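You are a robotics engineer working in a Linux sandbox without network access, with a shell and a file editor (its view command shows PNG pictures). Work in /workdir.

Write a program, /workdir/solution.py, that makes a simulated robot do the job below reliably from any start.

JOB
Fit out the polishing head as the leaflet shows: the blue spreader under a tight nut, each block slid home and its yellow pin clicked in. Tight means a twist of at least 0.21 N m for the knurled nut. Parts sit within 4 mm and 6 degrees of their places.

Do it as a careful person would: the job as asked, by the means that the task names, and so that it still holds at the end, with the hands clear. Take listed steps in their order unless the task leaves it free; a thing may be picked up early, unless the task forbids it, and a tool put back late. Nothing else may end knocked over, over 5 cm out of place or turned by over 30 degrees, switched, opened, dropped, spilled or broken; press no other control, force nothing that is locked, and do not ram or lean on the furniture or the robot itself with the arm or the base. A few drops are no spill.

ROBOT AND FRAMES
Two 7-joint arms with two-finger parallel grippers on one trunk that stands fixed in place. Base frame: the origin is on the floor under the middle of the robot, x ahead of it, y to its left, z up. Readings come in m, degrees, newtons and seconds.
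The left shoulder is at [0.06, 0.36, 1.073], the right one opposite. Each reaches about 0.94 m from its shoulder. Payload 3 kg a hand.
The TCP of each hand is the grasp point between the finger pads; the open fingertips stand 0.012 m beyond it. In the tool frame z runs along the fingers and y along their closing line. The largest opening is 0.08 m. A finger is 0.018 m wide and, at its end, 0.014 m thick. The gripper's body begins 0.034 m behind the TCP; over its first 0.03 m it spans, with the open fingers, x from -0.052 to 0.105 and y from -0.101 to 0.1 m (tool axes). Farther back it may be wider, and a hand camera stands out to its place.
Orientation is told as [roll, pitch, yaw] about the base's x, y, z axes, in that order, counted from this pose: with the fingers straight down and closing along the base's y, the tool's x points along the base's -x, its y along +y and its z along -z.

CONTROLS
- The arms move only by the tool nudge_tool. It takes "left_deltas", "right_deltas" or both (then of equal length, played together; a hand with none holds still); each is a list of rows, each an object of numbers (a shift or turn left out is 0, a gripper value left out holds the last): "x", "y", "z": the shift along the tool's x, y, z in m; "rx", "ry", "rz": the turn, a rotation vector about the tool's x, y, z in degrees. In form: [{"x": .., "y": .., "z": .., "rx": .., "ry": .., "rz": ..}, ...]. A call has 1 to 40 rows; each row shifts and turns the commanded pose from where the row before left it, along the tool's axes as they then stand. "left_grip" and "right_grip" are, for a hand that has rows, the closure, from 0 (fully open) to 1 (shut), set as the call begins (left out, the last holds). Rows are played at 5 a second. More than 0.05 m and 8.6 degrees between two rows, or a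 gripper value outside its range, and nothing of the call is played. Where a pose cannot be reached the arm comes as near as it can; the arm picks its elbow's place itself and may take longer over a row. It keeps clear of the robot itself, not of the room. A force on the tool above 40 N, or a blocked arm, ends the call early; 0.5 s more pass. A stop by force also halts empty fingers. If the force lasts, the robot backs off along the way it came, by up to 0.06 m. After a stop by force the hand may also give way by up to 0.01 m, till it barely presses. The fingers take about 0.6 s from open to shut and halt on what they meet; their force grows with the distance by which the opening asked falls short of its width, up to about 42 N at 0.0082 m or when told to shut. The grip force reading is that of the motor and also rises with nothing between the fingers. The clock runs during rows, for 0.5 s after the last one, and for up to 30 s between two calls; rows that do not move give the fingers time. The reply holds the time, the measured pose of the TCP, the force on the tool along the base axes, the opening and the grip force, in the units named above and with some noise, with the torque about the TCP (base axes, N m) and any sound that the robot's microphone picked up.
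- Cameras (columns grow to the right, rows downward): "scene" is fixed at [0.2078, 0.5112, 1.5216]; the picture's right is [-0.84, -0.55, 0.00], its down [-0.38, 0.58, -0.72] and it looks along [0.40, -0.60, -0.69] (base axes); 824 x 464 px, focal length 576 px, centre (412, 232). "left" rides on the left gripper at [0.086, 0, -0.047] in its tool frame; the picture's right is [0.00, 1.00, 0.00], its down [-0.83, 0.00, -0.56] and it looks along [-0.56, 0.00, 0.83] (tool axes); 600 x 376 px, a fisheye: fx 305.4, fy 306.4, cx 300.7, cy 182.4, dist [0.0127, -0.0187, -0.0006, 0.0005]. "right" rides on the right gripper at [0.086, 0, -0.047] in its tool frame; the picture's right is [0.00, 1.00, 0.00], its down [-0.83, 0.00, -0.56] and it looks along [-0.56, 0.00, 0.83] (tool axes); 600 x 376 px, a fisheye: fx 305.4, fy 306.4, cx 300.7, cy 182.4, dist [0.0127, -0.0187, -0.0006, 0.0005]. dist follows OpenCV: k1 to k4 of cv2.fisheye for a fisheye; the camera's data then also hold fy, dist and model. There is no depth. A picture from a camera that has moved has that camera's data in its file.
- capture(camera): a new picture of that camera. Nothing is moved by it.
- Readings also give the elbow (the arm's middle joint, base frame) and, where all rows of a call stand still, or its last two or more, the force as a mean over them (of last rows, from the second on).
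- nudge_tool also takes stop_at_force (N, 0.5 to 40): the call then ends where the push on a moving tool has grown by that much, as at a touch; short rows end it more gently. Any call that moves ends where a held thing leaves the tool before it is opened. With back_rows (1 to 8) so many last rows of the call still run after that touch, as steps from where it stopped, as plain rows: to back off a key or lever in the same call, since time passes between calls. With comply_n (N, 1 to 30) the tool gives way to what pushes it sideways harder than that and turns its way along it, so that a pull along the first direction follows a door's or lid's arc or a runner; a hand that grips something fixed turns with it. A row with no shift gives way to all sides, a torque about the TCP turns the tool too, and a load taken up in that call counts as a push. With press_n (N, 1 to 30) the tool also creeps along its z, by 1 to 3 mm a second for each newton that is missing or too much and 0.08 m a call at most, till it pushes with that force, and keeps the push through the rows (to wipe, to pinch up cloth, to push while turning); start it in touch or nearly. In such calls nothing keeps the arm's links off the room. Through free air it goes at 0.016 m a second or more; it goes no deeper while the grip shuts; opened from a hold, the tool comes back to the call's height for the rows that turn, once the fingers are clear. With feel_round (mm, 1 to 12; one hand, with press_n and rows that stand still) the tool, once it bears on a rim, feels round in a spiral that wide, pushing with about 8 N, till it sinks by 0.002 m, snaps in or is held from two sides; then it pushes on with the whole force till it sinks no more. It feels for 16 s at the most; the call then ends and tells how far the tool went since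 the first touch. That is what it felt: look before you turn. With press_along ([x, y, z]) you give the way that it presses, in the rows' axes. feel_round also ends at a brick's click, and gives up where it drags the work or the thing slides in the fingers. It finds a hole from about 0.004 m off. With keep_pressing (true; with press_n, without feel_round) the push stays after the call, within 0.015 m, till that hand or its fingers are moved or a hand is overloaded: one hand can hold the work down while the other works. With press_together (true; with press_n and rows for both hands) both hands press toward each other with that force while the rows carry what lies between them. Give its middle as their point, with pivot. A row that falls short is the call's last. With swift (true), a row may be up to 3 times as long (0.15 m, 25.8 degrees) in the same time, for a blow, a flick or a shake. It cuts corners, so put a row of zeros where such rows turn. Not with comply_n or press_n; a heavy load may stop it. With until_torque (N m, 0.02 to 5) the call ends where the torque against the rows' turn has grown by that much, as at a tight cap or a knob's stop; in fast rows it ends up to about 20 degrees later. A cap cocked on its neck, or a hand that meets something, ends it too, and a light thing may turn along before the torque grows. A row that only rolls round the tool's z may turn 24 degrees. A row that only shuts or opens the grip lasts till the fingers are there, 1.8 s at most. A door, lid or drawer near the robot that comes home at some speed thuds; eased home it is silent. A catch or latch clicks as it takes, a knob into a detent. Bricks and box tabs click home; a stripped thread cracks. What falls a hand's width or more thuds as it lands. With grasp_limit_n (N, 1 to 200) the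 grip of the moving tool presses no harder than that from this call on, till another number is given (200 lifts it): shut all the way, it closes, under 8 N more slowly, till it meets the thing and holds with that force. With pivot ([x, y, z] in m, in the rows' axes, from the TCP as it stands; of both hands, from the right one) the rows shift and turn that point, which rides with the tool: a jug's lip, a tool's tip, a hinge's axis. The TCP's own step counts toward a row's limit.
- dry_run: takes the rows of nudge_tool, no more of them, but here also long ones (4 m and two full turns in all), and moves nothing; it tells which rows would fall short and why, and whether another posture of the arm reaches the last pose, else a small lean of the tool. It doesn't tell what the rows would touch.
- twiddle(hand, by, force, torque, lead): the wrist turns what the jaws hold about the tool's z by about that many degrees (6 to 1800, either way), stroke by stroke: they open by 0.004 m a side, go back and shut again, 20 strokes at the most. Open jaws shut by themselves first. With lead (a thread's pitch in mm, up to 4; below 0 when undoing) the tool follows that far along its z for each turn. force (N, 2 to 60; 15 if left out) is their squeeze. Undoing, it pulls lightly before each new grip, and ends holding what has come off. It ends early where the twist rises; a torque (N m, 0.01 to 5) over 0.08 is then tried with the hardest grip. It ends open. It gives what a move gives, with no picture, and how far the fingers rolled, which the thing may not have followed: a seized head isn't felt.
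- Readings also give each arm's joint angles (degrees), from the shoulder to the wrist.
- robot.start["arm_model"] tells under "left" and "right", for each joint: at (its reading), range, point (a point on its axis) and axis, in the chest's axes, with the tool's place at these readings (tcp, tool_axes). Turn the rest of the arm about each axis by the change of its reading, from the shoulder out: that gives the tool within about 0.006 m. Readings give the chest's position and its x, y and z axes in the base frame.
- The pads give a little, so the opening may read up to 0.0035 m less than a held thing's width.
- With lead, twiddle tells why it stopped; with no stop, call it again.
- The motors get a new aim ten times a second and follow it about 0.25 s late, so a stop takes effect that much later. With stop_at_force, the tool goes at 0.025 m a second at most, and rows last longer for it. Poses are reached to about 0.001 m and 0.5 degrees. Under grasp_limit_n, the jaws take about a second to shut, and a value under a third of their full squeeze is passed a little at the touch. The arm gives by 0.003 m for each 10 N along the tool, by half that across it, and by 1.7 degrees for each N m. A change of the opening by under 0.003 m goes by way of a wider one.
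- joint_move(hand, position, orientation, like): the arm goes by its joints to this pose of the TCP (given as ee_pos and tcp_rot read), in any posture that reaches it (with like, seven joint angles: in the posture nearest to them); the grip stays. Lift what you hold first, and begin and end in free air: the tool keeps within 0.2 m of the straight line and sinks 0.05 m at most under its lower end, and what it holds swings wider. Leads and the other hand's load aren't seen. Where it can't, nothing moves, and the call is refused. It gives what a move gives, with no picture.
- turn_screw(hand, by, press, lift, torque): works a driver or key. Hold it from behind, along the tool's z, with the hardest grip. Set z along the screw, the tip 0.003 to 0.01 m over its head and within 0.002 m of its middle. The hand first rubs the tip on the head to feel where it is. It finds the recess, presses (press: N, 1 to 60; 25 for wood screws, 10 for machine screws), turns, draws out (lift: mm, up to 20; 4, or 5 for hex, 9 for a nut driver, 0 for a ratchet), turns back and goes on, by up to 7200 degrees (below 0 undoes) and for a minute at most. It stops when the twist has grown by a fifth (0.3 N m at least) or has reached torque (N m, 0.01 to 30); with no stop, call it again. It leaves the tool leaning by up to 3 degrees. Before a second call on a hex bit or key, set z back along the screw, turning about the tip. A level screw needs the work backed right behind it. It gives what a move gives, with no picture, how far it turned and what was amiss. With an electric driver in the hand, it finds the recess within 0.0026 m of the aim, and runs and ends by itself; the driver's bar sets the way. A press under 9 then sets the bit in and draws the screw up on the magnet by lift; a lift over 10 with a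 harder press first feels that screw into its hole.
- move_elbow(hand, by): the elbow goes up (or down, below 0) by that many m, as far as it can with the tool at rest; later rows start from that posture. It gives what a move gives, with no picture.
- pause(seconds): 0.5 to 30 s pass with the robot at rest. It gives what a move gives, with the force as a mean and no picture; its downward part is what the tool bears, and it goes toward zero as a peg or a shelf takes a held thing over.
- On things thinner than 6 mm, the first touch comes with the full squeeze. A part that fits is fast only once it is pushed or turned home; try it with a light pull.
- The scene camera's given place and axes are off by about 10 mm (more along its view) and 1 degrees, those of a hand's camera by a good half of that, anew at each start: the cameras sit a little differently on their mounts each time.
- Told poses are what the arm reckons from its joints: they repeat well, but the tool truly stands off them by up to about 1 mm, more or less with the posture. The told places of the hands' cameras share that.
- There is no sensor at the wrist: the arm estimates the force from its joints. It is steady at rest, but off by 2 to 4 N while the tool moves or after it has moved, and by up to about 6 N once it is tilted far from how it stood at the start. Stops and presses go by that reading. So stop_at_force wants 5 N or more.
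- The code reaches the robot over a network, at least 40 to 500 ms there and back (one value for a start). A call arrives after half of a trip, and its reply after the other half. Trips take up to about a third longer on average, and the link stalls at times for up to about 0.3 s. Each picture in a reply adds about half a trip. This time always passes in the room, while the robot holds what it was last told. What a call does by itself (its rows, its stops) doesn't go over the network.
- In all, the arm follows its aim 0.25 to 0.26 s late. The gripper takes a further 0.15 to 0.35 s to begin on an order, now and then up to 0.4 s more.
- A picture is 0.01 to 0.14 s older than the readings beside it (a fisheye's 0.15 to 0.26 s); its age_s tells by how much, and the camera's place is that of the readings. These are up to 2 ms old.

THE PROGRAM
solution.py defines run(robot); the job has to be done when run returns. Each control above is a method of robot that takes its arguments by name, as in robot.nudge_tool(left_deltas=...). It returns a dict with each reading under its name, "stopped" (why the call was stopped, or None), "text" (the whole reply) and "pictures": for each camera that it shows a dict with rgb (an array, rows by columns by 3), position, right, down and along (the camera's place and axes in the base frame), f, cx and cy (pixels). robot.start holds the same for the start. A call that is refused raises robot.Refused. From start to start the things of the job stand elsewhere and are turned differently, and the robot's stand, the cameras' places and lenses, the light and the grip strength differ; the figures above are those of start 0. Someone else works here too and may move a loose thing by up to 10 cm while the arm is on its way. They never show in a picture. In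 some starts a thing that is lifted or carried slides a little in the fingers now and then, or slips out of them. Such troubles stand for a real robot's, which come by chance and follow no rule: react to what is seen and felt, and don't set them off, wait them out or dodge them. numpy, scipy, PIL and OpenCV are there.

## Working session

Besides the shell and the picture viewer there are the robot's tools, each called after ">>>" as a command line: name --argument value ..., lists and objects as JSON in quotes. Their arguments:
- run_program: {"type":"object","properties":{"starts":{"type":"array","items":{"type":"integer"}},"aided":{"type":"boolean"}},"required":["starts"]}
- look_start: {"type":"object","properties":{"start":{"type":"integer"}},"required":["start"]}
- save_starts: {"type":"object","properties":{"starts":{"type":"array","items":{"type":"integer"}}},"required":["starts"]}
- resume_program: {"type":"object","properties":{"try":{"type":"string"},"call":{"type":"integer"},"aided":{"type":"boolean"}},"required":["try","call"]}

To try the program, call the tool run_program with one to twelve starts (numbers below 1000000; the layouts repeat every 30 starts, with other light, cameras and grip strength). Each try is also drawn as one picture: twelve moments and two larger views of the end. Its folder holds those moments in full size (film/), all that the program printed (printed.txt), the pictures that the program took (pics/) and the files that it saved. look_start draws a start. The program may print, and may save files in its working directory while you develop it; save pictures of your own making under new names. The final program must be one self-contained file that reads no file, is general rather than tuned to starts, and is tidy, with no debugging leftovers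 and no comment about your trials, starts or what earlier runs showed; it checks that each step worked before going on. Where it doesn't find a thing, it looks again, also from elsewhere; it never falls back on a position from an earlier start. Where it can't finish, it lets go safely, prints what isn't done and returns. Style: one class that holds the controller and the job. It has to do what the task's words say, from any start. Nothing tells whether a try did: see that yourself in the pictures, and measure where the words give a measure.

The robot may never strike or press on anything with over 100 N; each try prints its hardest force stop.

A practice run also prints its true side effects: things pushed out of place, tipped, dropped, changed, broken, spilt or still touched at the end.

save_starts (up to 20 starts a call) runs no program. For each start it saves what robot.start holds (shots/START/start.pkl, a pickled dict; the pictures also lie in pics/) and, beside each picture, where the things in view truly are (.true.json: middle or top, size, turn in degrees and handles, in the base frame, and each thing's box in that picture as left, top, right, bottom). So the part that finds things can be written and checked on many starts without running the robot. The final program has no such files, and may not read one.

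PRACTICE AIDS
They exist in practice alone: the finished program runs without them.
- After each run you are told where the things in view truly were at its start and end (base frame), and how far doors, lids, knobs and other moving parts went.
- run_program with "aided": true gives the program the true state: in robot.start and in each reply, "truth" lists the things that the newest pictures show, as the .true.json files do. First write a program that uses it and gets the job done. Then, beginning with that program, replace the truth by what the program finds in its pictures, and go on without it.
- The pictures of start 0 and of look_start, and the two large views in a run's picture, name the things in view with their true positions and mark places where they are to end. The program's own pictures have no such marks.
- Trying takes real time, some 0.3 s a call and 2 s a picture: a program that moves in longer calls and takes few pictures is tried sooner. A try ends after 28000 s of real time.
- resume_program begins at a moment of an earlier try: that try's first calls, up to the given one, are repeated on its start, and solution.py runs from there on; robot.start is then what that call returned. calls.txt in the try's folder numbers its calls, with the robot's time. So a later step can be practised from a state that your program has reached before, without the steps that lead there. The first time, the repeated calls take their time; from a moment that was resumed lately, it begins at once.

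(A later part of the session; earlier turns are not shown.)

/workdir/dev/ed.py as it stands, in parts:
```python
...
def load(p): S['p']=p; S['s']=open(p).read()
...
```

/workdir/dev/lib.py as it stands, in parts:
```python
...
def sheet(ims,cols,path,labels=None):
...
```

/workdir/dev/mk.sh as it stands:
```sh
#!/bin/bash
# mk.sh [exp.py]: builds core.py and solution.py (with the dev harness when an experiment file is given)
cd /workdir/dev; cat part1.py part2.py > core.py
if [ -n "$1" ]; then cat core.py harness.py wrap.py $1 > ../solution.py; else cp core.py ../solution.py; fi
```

View /workdir/runs/024_start239/film.png

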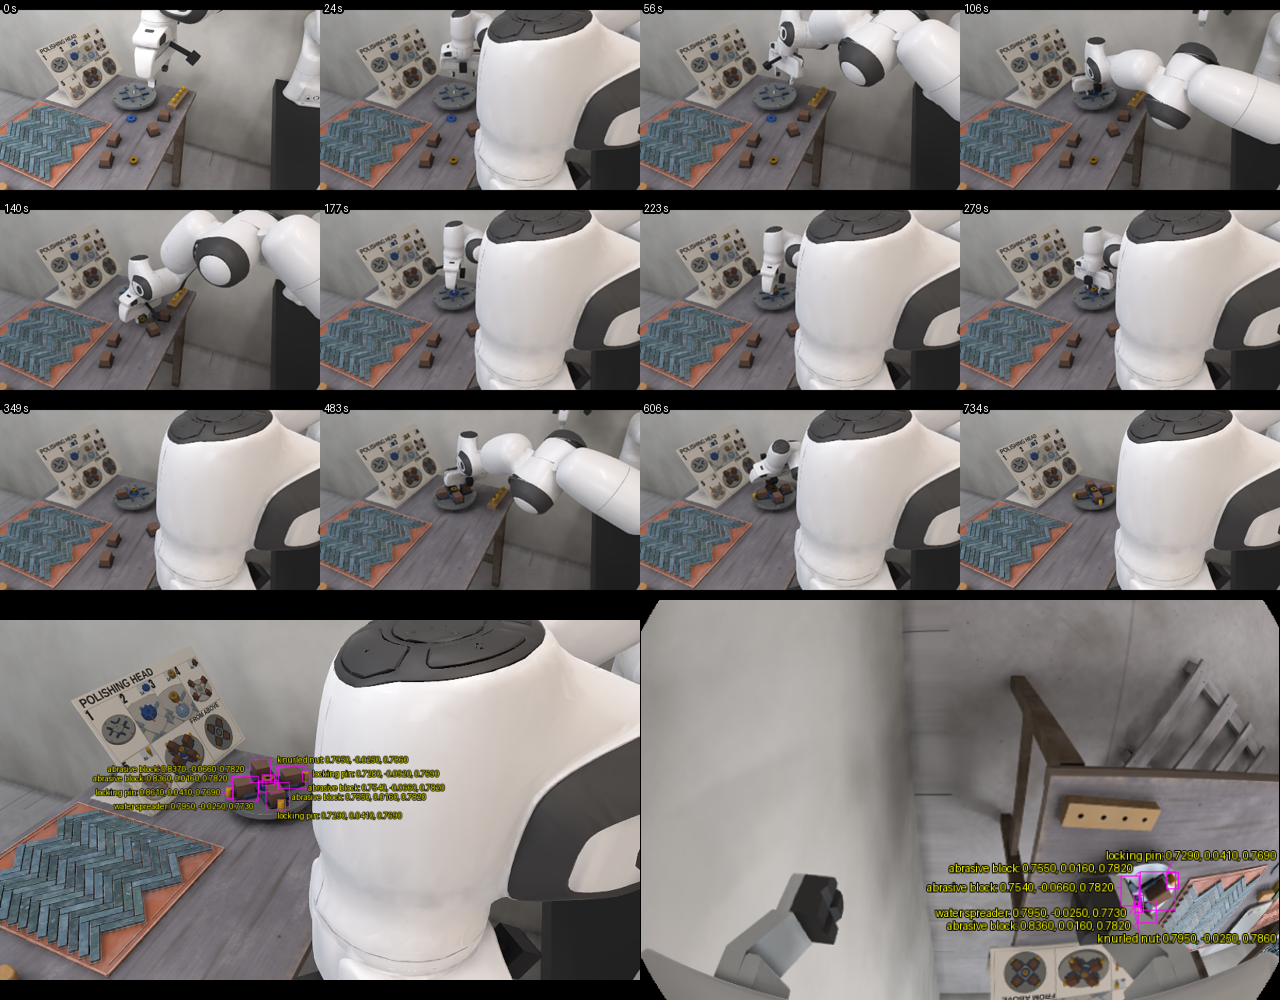

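```bash
cd /workdir/dev; python3 - <<'E'
from lib import *
ims,labels=[],[]
for st in range(232,244):
    L=pickle.load(open(f'/workdir/runs/024_start{st}/log.pkl','rb'))
    ims.append(L[-1]['pic']['rgb'][20:300,130:470]); labels.append(f's{st}')
sheet(ims,4,'/workdir/v/a.png',labels)
E
python3 t46.py 024 > /tmp/pins.txt; wc -l < /tmp/pins.txt; grep -c CLICK /tmp/pins.txt;  grep -v "FR20[^|]*CLICK =>" /tmp/pins.txt | cut -c1-190; grep -A14 "> fit_nut" ../runs/024_start239/trace.txt | head -0; for s in $(seq 232 243); do echo -n "$s: "; grep "until_torque: 0.26" ../runs/024_start$s/trace.txt | sed -E 's/.*Tz(-?[0-9.]+).*(STOP:.*|$)/\1/' | tr '\n' ' '; grep -c "tighten = True" ../runs/024_start$s/trace.txt; done
```

```text
48
48
024_start233 lean 30  0.8609 -0.007 touch7.0 | FR8 z2.7 d(-0.8,-1.0) 7s CLICK => < is_seated = True
024_start233 lean 20  0.861  -0.140 touch5.5 | FR8 z0.3 d(0.4,-0.1) 6s CLICK => < is_seated = True
024_start235 lean 30  0.8612 -0.057 touch6.7 | FR8 z0.8 d(-0.9,-2.1) 10s CLICK => < is_seated = True
024_start236 lean 30  0.8607 -0.059 touch5.4 | FR8 z0.6 d(0.3,1.3) 8s CLICK => < is_seated = True
024_start237 lean 30  0.8617 -0.058 touch6.7 | FR8 z1.1 d(0.7,1.9) 8s CLICK => < is_seated = True
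024_start239 lean 40 0.8625 0.0421  touch14.3 | FR8 z4.1 d(2.7,0.6) 18s  STRETCH | P28 CLICK => < is_seated = True
024_start239 lean 35  0.8624 -0.090 touch6.3 | FR8 z4.3 d(0.0,-1.4) 9s  | P28 CLICK => < is_seated = True
024_start241 lean 30  0.8613 -0.059 touch11.7 | FR8 z1.7 d(1.6,1.3) 9s CLICK => < is_seated = True
232: 0.11 0.09 -0.15 2
233: 0.0 -0.1 -0.05 2
234: -0.07 0.03 -0.01 2
235: 0.13 -0.14 -0.07 2
236: 0.07 0.08 0.22 2
237: 0.13 0.01 -0.45 2
238: -0.07 0.0 -0.06 2
239: -0.08 -0.09 0.08 2
240: 0.02 0.18 0.06 2
241: 0.08 -0.13 0.07 2
242: 0.04 -0.1 -0.14 2
243: -0.14 -0.27 -0.24 2
```

View /workdir/v/a.png

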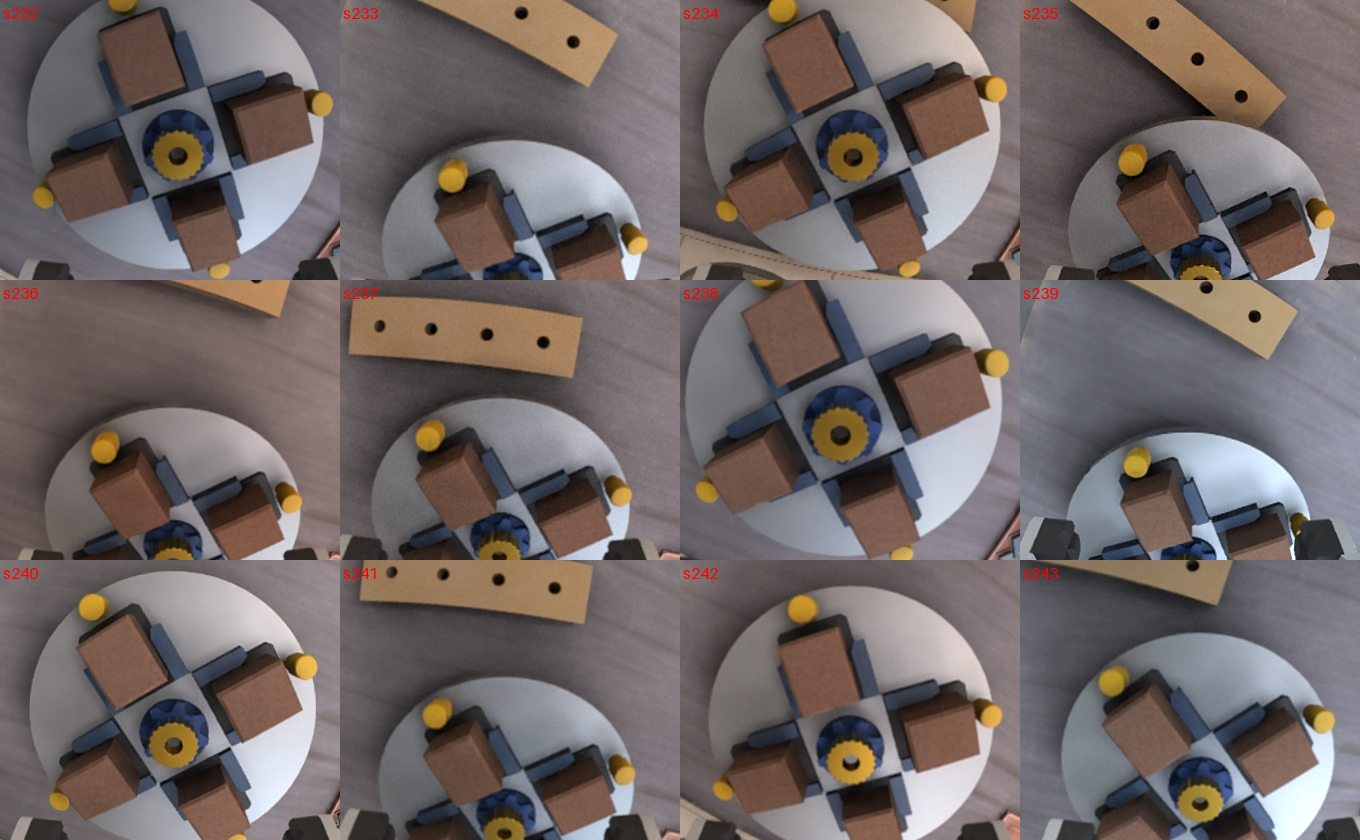

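```bash
cd /workdir/dev; python3 - <<'E'
from lib import *
L=pickle.load(open(f'/workdir/runs/024_start239/log.pkl','rb'))
sheet([L[-2]['pic']['rgb'],L[-1]['pic']['rgb']],2,'/workdir/v/a.png',['s239 a','s239 b'])
E
awk '/> fit_nut/{p=1} p&&/is_seated/{exit} p' ../runs/024_start239/trace.txt | sed -E 's/ q\[[^]]*\] e\[[^]]*\]//' | cut -c1-260 | tail -24
```

```text
  [136] nudge r {deltas: 20, until_torque: 0.26} t260.3 [0.7955, -0.0248, 0.7953] [-1.1, -3.5, 39.4] F[-6.3, -2.5, 0.0] Tz-0.08 w0.0288  
< tighten = False
  [137] nudge r {deltas: 2, grip: 0.5} t262.0 [0.7955, -0.0249, 0.7952] [-1.0, -3.5, 39.4] F[-0.4, 0.7, -0.1] Tz0.07 w0.0398  
  [138] nudge r {deltas: 8} t264.3 [0.7973, -0.0242, 0.7983] [-0.9, 4.1, -170.2] F[-1.0, 0.5, 0.4] Tz-0.09 w0.0398  
  [139] nudge r {deltas: 2} t265.4 [0.796, -0.0243, 0.7969] [-0.8, 4.0, -170.4] F[0.2, -0.9, 0.1] Tz-0.04 w0.0398  
  [140] nudge r {deltas: 2, grip: 0.7} t266.9 [0.7961, -0.0248, 0.7971] [-0.7, 4.0, -170.4] F[-0.1, -3.9, 1.8] Tz0.02 w0.0288  
  [141] nudge r {deltas: 13, until_torque: 0.3} t268.8 [0.7949, -0.0246, 0.7973] [-3.4, 0.6, 121.5] F[0.7, 0.0, 1.3] Tz-0.01 w0.029 STOP:stopped in row 5 (right hand): the torque grew by the amount asked; the commanded pose is now the measured one 
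  [142] nudge r {deltas: 2, grip: 0.5} t271.3 [0.7949, -0.0246, 0.7974] [-3.1, 0.6, 121.7] F[0.6, 0.6, 0.0] Tz-0.09 w0.0398  
  [143] nudge r {deltas: 2} t272.4 [0.796, -0.0246, 0.7974] [-3.5, -0.9, 98.8] F[0.5, 0.7, -0.9] Tz0.0 w0.0398  
  [144] nudge r {deltas: 2, grip: 1.0} t273.9 [0.795, -0.025, 0.796] [-3.1, -0.8, 99.0] F[-4.8, -1.5, 1.6] Tz-0.12 w0.0292  
  [145] nudge r {deltas: 20, until_torque: 0.26} t275.3 [0.7951, -0.0256, 0.7963] [-2.8, -0.8, 92.2] F[0.4, 1.3, 0.1] Tz-0.09 w0.0288 STOP:stopped in row 4 (right hand): the torque grew by the amount asked; the commanded pose is now the measured one 
  [146] nudge r {deltas: 4} t276.8 [0.7949, -0.0257, 0.7966] [-2.6, -1.1, 80.8] F[1.6, 0.4, 0.1] Tz0.14 w0.0294  
< tighten = True
  [147] nudge r {deltas: 2, grip: 0.5} t278.5 [0.795, -0.0257, 0.7966] [-2.5, -1.2, 80.8] F[-0.3, 0.9, 0.0] Tz-0.01 w0.0405  
  [148] nudge r {deltas: 2} t279.8 [0.7957, -0.0248, 0.7961] [-3.2, -0.3, 99.4] F[-0.1, -0.3, -0.7] Tz0.01 w0.0405  
  [149] nudge r {deltas: 2, grip: 1.0} t281.7 [0.7951, -0.0245, 0.7969] [-2.9, -0.4, 99.3] F[-3.1, -1.6, 2.1] Tz-0.03 w0.0292  
  [150] nudge r {deltas: 20, until_torque: 0.26} t283.3 [0.7951, -0.0253, 0.7969] [-2.5, -0.8, 90.5] F[2.4, 1.2, 0.1] Tz0.08 w0.0288 STOP:stopped in row 4 (right hand): the torque grew by the amount asked; the commanded pose is now the measured one 
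  [151] nudge r {deltas: 4} t284.8 [0.7949, -0.026, 0.7971] [-2.6, -1.3, 78.9] F[3.1, 0.0, -0.4] Tz0.0 w0.0294  
< tighten = True
  [152] nudge r {deltas: 2, grip: 0.55} t286.8 [0.7949, -0.026, 0.7971] [-2.5, -1.4, 78.8] F[0.0, 1.1, 0.1] Tz-0.12 w0.0354  
  [153] nudge r {deltas: 5} t288.4 [0.7949, -0.0258, 0.8372] [0.0, -1.5, 78.7] F[0.0, 0.7, 0.0] Tz-0.06 w0.0354  
  [154] pause r {seconds: 0.5} t289.6 [0.7948, -0.0257, 0.837] [0.0, -1.5, 78.7] F[0.1, 0.4, 0.2] Tz-0.03 w0.0354  
  [155] pic#25 right
    measure <seat nut [ 0.7959 -0.0244  0.778 ] s0.98>
```

View /workdir/v/a.png

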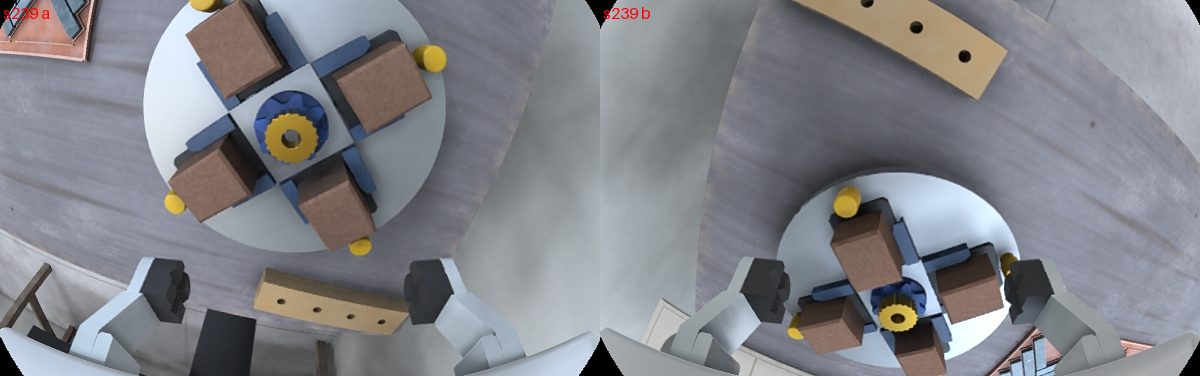

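```bash
cd /workdir/dev; cat t36.py; python3 t36.py 016 017 018 019 020 021 022 023 024 2>&1 | cut -c1-200 | tail -50; cat exp5.py
```

```text
import glob,re,sys,numpy as np
for d in sorted(sum((glob.glob(f'/workdir/runs/{p}_*') for p in sys.argv[1:]),[])):
    L=open(d+'/trace.txt').read().split('\n'); name=None; grip=None
    h=re.search(r'head \[([^\]]*)\]',L[-2]); head=np.array(h[1].split(),float) if h else None
    for l in L:
        m=re.match(r'> pick <(\w+)',l)
        if m: name=m[1]; grip=None
        m=re.search(r'\] nudge (\w) \{(.*?)\} t([\d.]+) \[([^\]]*)\]',l)
        if m:
            t=float(m[3]); p=np.array(m[4].split(','),float)
            if 'grip: 1.0' in m[2] and grip is None: grip=(t,p)
            if 'left the tool' in l and grip:
                print(d.split('/')[-1],name,f'dt {t-grip[0]:.1f} rise {p[2]-grip[1][2]:.3f} moved {np.hypot(*(p-grip[1])[:2]):.3f} from head {np.hypot(*(p-head)[:2]):.3f} (pick {np.hypot(*(grip[1]-head)[:2]):.3f})',re.search(r'row \d+',l)[0],m[2])
016_start107 pin dt 7.5 rise 0.091 moved 0.128 from head 0.124 (pick 0.234) row 15 deltas: 15
017_start126 nut dt 6.0 rise 0.113 moved 0.018 from head 0.157 (pick 0.175) row 7 deltas: 29
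017_start137 nut dt 6.3 rise 0.118 moved 0.073 from head 0.100 (pick 0.173) row 10 deltas: 10
018_start201 nut dt 7.0 rise 0.113 moved 0.024 from head 0.165 (pick 0.190) row 8 deltas: 29
018_start204 block dt 5.2 rise 0.100 moved 0.097 from head 0.282 (pick 0.378) row 7 deltas: 22
018_start204 block dt 5.1 rise 0.101 moved 0.129 from head 0.218 (pick 0.341) row 8 deltas: 16
018_start204 block dt 3.9 rise 0.026 moved 0.001 from head 0.342 (pick 0.342) row 1 deltas: 16
019_start201 block dt 9.4 rise 0.101 moved 0.196 from head 0.090 (pick 0.285) row 10 deltas: 16
019_start201 block dt 9.6 rise 0.101 moved 0.166 from head 0.060 (pick 0.226) row 10 deltas: 16
019_start212 spreader dt 9.5 rise 0.080 moved 0.134 from head 0.000 (pick 0.134) row 17 deltas: 17
019_start214 nut dt 7.1 rise 0.114 moved 0.042 from head 0.226 (pick 0.260) row 7 deltas: 12
019_start214 block dt 6.1 rise 0.023 moved 0.000 from head 0.320 (pick 0.320) row 7 deltas: 7
019_start219 block dt 6.2 rise 0.023 moved 0.001 from head 0.215 (pick 0.215) row 7 deltas: 7
021_start13 nut dt 6.3 rise 0.113 moved 0.105 from head 0.067 (pick 0.172) row 8 deltas: 11
022_start201 nut dt 9.2 rise 0.151 moved 0.016 from head 0.149 (pick 0.140) row 8 deltas: 10
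023_start223 nut dt 7.3 rise 0.115 moved 0.061 from head 0.111 (pick 0.172) row 7 deltas: 11
023_start224 block dt 7.1 rise 0.101 moved 0.083 from head 0.142 (pick 0.214) row 12 deltas: 28
023_start224 block dt 8.7 rise 0.100 moved 0.176 from head 0.177 (pick 0.339) row 20 deltas: 34
023_start226 nut dt 10.4 rise 0.092 moved 0.240 from head 0.304 (pick 0.127) row 22 deltas: 23
023_start228 block dt 7.3 rise 0.092 moved 0.212 from head 0.097 (pick 0.290) row 10 deltas: 10
023_start229 spreader dt 7.4 rise 0.114 moved 0.070 from head 0.243 (pick 0.314) row 8 deltas: 22
024_start233 spreader dt 8.4 rise 0.112 moved 0.179 from head 0.193 (pick 0.371) row 16 deltas: 29
024_start233 nut dt 7.0 rise 0.113 moved 0.042 from head 0.214 (pick 0.256) row 9 deltas: 29
024_start233 nut dt 8.1 rise 0.114 moved 0.133 from head 0.191 (pick 0.324) row 15 deltas: 29
024_start233 block dt 13.9 rise 0.102 moved 0.277 from head 0.123 (pick 0.389) row 40 deltas: 40
024_start243 block dt 7.5 rise 0.100 moved 0.078 from head 0.186 (pick 0.263) row 8 deltas: 22

def run(robot):
    import time
    R = Logged(robot); f = HeadFitter(R); t0 = time.process_time()
    rng = np.random.default_rng(int(np.asarray(robot.start['pictures']['left']['rgb']).sum()) % 100000)
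    bring, all_seats, budget = f.bring, f.seats, dict(BUDGET)
    def seats():
        s = all_seats()
        return s[2:] if SKIP else s
    def dropping(plan, spot, yaw, height):
        name = spot.name
        if budget[name] > 0 and not f.is_astray(plan.thing) and spot is not plan.thing and plan.seat.final:
            budget[name] -= 1
            hand = plan.hand; here = f.pose(hand); there = holding(plan, spot, yaw)
            tip = TIP * (rng.random() < (0.8 if name == "pin" else 0.4)) * (name in TIPPED)
            def at(s):
                p = [a + s * (b - a) for a, b in zip(here, there)]; p[0] = np.r_[p[0][:2], f.bench + CARRY_HEIGHT + 0.016]; p[2] = here[2] - tip; return p
            s = rng.uniform(0.05, 0.5) if name == 'pin' else rng.uniform(*SHARE)
            f.travel(hand, *at(s))
            f.move(hand, at(min(1.0, s + 0.08)), step=0.01, rest=3, opening=plan.width + 0.014)
            f.grip(hand, 0.0)
            raise RuntimeError(f'INJECTED drop of {name}')
        return bring(plan, spot, yaw, height)
    f.bring, f.seats = dropping, seats
    try:
        f.run()
    except Exception:
        traceback.print_exc(file=_LOG[0]); builtins.print(traceback.format_exc()[-300:])
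    finally:
        print('head', f.head, f.slot_yaw, f.head_for, 'cpu', time.process_time() - t0)
        builtins.print([s.name[0] for s in f.fitted])
        R.save(head=f.head, slot_yaw=f.slot_yaw, mount=f.mount, neutral=f.neutral, head_for=f.head_for)
BUDGET, SKIP, TIP, TIPPED, SHARE = dict(spreader=1, nut=1, block=2, pin=1), False, 35, ('nut','block','pin'), (0.2, 0.9)
```

```bash
cd /workdir/dev; sed -i "s/^BUDGET, SKIP, TIP, TIPPED, SHARE = .*/BUDGET, SKIP, TIP, TIPPED, SHARE = dict(spreader=0, nut=0, block=0, pin=3), True, 35, ('nut','block','pin'), (0.2, 0.9)/" exp5.py; ./mk.sh exp5.py; tail -1 ../solution.py
```

```text
BUDGET, SKIP, TIP, TIPPED, SHARE = dict(spreader=0, nut=0, block=0, pin=3), True, 35, ('nut','block','pin'), (0.2, 0.9)
```

>>> run_program --starts '[244,246,247,248,250,257]' --aided true

```text
start 244: the program ran to its end; ended at 1333 s after 766 calls; force stops 0; side effects: ph pin on the floor; picture: runs/025_start244/film.png
truly, at the start (base frame, m): water spreader middle [0.692, 0.045, 0.724], turned -161.0 degrees; abrasive block middle [0.593, -0.098, 0.738], turned -101.0 degrees; abrasive block middle [0.602, 0.052, 0.738], turned 31.0 degrees; abrasive block middle [0.631, 0.198, 0.738], turned 4.0 degrees; abrasive block middle [0.731, 0.336, 0.738], turned 124.0 degrees; knurled nut middle [0.732, 0.176, 0.728], turned 115.0 degrees; locking pin middle [0.681, -0.08, 0.747], turned -75.0 degrees; locking pin middle [0.692, -0.118, 0.747], turned -75.0 degrees; locking pin middle [0.702, -0.157, 0.747], turned -75.0 degrees; locking pin middle [0.713, -0.195, 0.747], turned -75.0 degrees; pin rack middle [0.697, -0.138, 0.731], turned -75.0 degrees
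truly, at the end (base frame, m): water spreader middle [0.692, 0.045, 0.724], turned -161.0 degrees; abrasive block middle [0.836, -0.115, 0.782], turned 135.0 degrees; abrasive block middle [0.755, -0.034, 0.782], turned -45.0 degrees; abrasive block middle [0.836, -0.035, 0.782], turned 45.0 degrees; abrasive block middle [0.755, -0.116, 0.782], turned -135.0 degrees; knurled nut middle [0.732, 0.176, 0.728], turned 115.0 degrees; locking pin middle [0.681, -0.08, 0.747], turned -75.0 degrees; locking pin middle [0.692, -0.118, 0.747], turned -75.0 degrees; locking pin middle [0.702, -0.157, 0.747], turned -75.0 degrees
['b', 'b', 'b', 'b']

start 246: the program ran to its end; ended at 1653 s after 632 calls; force stops 0; side effects: none; picture: runs/025_start246/film.png
truly, at the start (base frame, m): water spreader middle [0.617, -0.03, 0.724], turned -4.0 degrees; abrasive block middle [0.562, 0.208, 0.738], turned 162.0 degrees; abrasive block middle [0.516, -0.113, 0.738], turned 170.0 degrees; abrasive block middle [0.521, 0.038, 0.738], turned 36.0 degrees; abrasive block middle [0.62, 0.081, 0.738], turned -124.0 degrees; knurled nut middle [0.613, -0.302, 0.728], turned 122.0 degrees; locking pin middle [0.522, -0.208, 0.747], turned -88.0 degrees; locking pin middle [0.523, -0.248, 0.747], turned -88.0 degrees; locking pin middle [0.524, -0.288, 0.747], turned -88.0 degrees; locking pin middle [0.526, -0.328, 0.747], turned -88.0 degrees; pin rack middle [0.524, -0.268, 0.731], turned -88.0 degrees; laid stone strip middle [0.755, 0.157, 0.728], turned 44.0 degrees; laid stone strip middle [0.766, 0.104, 0.728], turned -46.0 degrees; laid stone strip middle [0.753, 0.052, 0.728], turned 44.0 degrees; laid stone strip middle [0.779, 0.156, 0.728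], turned 44.0 degrees; laid stone strip middle [0.777, 0.051, 0.728], turned 44.0 degrees
truly, at the end (base frame, m): water spreader middle [0.617, -0.03, 0.724], turned -4.0 degrees; abrasive block middle [0.654, -0.216, 0.782], turned -135.0 degrees; abrasive block middle [0.655, -0.134, 0.782], turned 135.0 degrees; abrasive block middle [0.735, -0.134, 0.782], turned -135.0 degrees; abrasive block middle [0.736, -0.216, 0.782], turned -45.0 degrees; knurled nut middle [0.613, -0.302, 0.728], turned 122.0 degrees; locking pin middle [0.624, -0.182, 0.782], turned 134.0 degrees; locking pin middle [0.628, -0.108, 0.769], turned 119.0 degrees; locking pin middle [0.523, -0.291, 0.747], turned -88.0 degrees; locking pin middle [0.525, -0.331, 0.747], turned -88.0 degrees; pin rack middle [0.522, -0.271, 0.731], turned -88.0 degrees
['b', 'b', 'b', 'b', 'p']

start 247: the program ran to its end; ended at 1569 s after 804 calls; force stops 0; side effects: ph pin on the floor; picture: runs/025_start247/film.png
truly, at the start (base frame, m): water spreader middle [0.681, 0.012, 0.724], turned -89.0 degrees; abrasive block middle [0.58, 0.123, 0.738], turned -73.0 degrees; abrasive block middle [0.651, -0.078, 0.738], turned -66.0 degrees; abrasive block middle [0.605, 0.019, 0.738], turned 161.0 degrees; abrasive block middle [0.701, 0.099, 0.738], turned 110.0 degrees; knurled nut middle [0.796, -0.095, 0.728], turned 100.0 degrees; locking pin middle [0.577, -0.237, 0.747], turned -71.0 degrees; locking pin middle [0.59, -0.275, 0.747], turned -71.0 degrees; locking pin middle [0.602, -0.313, 0.747], turned -71.0 degrees; locking pin middle [0.615, -0.351, 0.747], turned -71.0 degrees; pin rack middle [0.596, -0.294, 0.731], turned -71.0 degrees; laid stone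 strip middle [0.805, 0.107, 0.728], turned 44.0 degrees; laid stone strip middle [0.808, 0.212, 0.728], turned 44.0 degrees; laid stone strip middle [0.818, 0.159, 0.728], turned -46.0 degrees; laid stone strip middle [0.829, 0.106, 0.728], turned 44.0 degrees; laid stone strip middle [0.816, 0.054, 0.728], turned -46.0 degrees
truly, at the end (base frame, m): water spreader middle [0.681, 0.012, 0.724], turned -89.0 degrees; abrasive block middle [0.786, -0.266, 0.782], turned -45.0 degrees; abrasive block middle [0.704, -0.184, 0.782], turned 135.0 degrees; abrasive block middle [0.786, -0.184, 0.782], turned 45.0 degrees; abrasive block middle [0.705, -0.266, 0.782], turned -135.0 degrees; knurled nut middle [0.796, -0.095, 0.728], turned 100.0 degrees; locking pin middle [0.812, -0.159, 0.769], turned 146.0 degrees; locking pin middle [0.678, -0.159, 0.769], turned 19.0 degrees; locking pin middle [0.645, -0.271, 0.728], turned -15.0 degrees; pin rack middle [0.596, -0.294, 0.731], turned -71.0 degrees
['b', 'b', 'b', 'b', 'p', 'p']

start 248: the program ran to its end; ended at 647 s after 373 calls; force stops 0; side effects: ph pin on the floor; picture: runs/025_start248/film.png
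truly, at the start (base frame, m): water spreader middle [0.641, 0.005, 0.724], turned 36.0 degrees; abrasive block middle [0.546, -0.041, 0.738], turned 60.0 degrees; abrasive block middle [0.591, 0.134, 0.738], turned 32.0 degrees; abrasive block middle [0.503, 0.059, 0.738], turned 84.0 degrees; abrasive block middle [0.517, 0.24, 0.738], turned 36.0 degrees; knurled nut middle [0.675, 0.087, 0.728], turned 178.0 degrees; locking pin middle [0.532, -0.15, 0.747], turned -80.0 degrees; locking pin middle [0.539, -0.19, 0.747], turned -80.0 degrees; locking pin middle [0.545, -0.229, 0.747], turned -80.0 degrees; locking pin middle [0.552, -0.269, 0.747], turned -80.0 degrees; laid stone strip middle [0.755, 0.207, 0.728], turned 44.0 degrees; laid stone strip middle [0.766, 0.154, 0.728], turned -46.0 degrees; pin rack middle [0.542, -0.209, 0.731], turned -80.0 degrees; laid stone strip middle [0.779, 0.207, 0.728], turned 44.0 degrees; laid stone strip middle [0.768, 0.259, 0.728], turned -46.0 degrees; laid stone strip middle [0.753, 0.102, 0.728], turned 44.0 degrees
truly, at the end (base frame, m): water spreader middle [0.641, 0.005, 0.724], turned 36.0 degrees; abrasive block middle [0.736, -0.166, 0.782], turned 135.0 degrees; abrasive block middle [0.654, -0.165, 0.782], turned -135.0 degrees; abrasive block middle [0.654, -0.085, 0.782], turned -45.0 degrees; abrasive block middle [0.735, -0.084, 0.782], turned -135.0 degrees; knurled nut middle [0.675, 0.087, 0.728], turned 178.0 degrees; locking pin middle [0.762, -0.059, 0.769], turned 176.0 degrees; locking pin middle [0.837, -0.181, 0.728], turned 20.0 degrees; locking pin middle [0.761, -0.191, 0.769], turned 48.0 degrees; pin rack middle [0.542, -0.209, 0.731], turned -81.0 degrees
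['b', 'b', 'b', 'b', 'p', 'p']

start 250: the program ran to its end; ended at 1032 s after 493 calls; force stops 0; side effects: none; picture: runs/025_start250/film.png
truly, at the start (base frame, m): water spreader middle [0.596, 0.11, 0.724], turned 56.0 degrees; abrasive block middle [0.46, 0.023, 0.738], turned -52.0 degrees; abrasive block middle [0.446, 0.118, 0.738], turned 40.0 degrees; abrasive block middle [0.536, 0.193, 0.738], turned 99.0 degrees; abrasive block middle [0.611, 0.195, 0.738], turned -68.0 degrees; knurled nut middle [0.52, 0.302, 0.728], turned -63.0 degrees; locking pin middle [0.48, -0.068, 0.747], turned -85.0 degrees; locking pin middle [0.483, -0.107, 0.747], turned -85.0 degrees; locking pin middle [0.486, -0.147, 0.747], turned -85.0 degrees; locking pin middle [0.489, -0.187, 0.747], turned -85.0 degrees; pin rack middle [0.485, -0.127, 0.731], turned -85.0 degrees; laid stone strip middle [0.705, 0.257, 0.728], turned 44.0 degrees; laid stone strip middle [0.718, 0.309, 0.728], turned -46.0 degrees; laid stone strip middle [0.716, 0.204, 0.728], turned -46.0 degrees; laid stone strip middle [0.708, 0.362, 0.728], turned 44.0 degrees; laid stone strip middle [0.729, 0.256, 0.728], turned 44.0 degrees
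truly, at the end (base frame, m): water spreader middle [0.596, 0.11, 0.724], turned 56.0 degrees; abrasive block middle [0.685, -0.034, 0.782], turned -135.0 degrees; abrasive block middle [0.686, -0.115, 0.782], turned 135.0 degrees; abrasive block middle [0.605, -0.034, 0.782], turned -45.0 degrees; abrasive block middle [0.604, -0.115, 0.782], turned 45.0 degrees; knurled nut middle [0.52, 0.302, 0.728], turned -63.0 degrees; locking pin middle [0.711, -0.142, 0.769], turned -128.0 degrees; locking pin middle [0.711, -0.008, 0.769], turned 100.0 degrees; locking pin middle [0.596, -0.148, 0.728], turned -46.0 degrees; locking pin middle [0.578, -0.009, 0.769], turned -150.0 degrees; pin rack middle [0.485, -0.127, 0.731], turned -85.0 degrees
['b', 'b', 'b', 'b', 'p', 'p', 'p']

start 257: the program ran to its end; ended at 647 s after 359 calls; force stops 0; side effects: none; picture: runs/025_start257/film.png
truly, at the start (base frame, m): water spreader middle [0.658, 0.093, 0.724], turned 141.0 degrees; abrasive block middle [0.41, 0.302, 0.738], turned -1.0 degrees; abrasive block middle [0.405, 0.171, 0.738], turned -17.0 degrees; abrasive block middle [0.547, 0.273, 0.738], turned -85.0 degrees; abrasive block middle [0.523, 0.18, 0.738], turned 161.0 degrees; knurled nut middle [0.45, 0.071, 0.728], turned -146.0 degrees; locking pin middle [0.411, -0.064, 0.747], turned -85.0 degrees; locking pin middle [0.415, -0.103, 0.747], turned -85.0 degrees; locking pin middle [0.419, -0.143, 0.747], turned -85.0 degrees; locking pin middle [0.422, -0.183, 0.747], turned -85.0 degrees; laid stone strip middle [0.653, 0.202, 0.728], turned 44.0 degrees; leaflet middle [0.855, -0.083, 0.853], turned -89.0 degrees; laid stone strip middle [0.666, 0.254, 0.728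], turned -46.0 degrees; laid stone strip middle [0.655, 0.307, 0.728], turned 44.0 degrees; laid stone strip middle [0.677, 0.201, 0.728], turned 44.0 degrees; laid stone strip middle [0.69, 0.253, 0.728], turned -46.0 degrees
truly, at the end (base frame, m): water spreader middle [0.658, 0.093, 0.724], turned 141.0 degrees; abrasive block middle [0.636, -0.066, 0.782], turned 135.0 degrees; abrasive block middle [0.554, -0.065, 0.782], turned 45.0 degrees; abrasive block middle [0.636, 0.016, 0.782], turned -135.0 degrees; abrasive block middle [0.555, 0.016, 0.782], turned 135.0 degrees; knurled nut middle [0.45, 0.071, 0.728], turned -146.0 degrees; locking pin middle [0.585, 0.249, 0.728], turned 77.0 degrees; locking pin middle [0.661, -0.091, 0.769], turned 8.0 degrees; locking pin middle [0.661, 0.041, 0.769], turned 99.0 degrees; locking pin middle [0.528, 0.041, 0.77], turned 60.0 degrees; pin rack middle [0.417, -0.123, 0.731], turned -85.0 degrees; broken stone strip middle [0.633, 0.578, 0.724], turned -28.0 degrees
['b', 'b', 'b', 'b', 'p', 'p', 'p']
```

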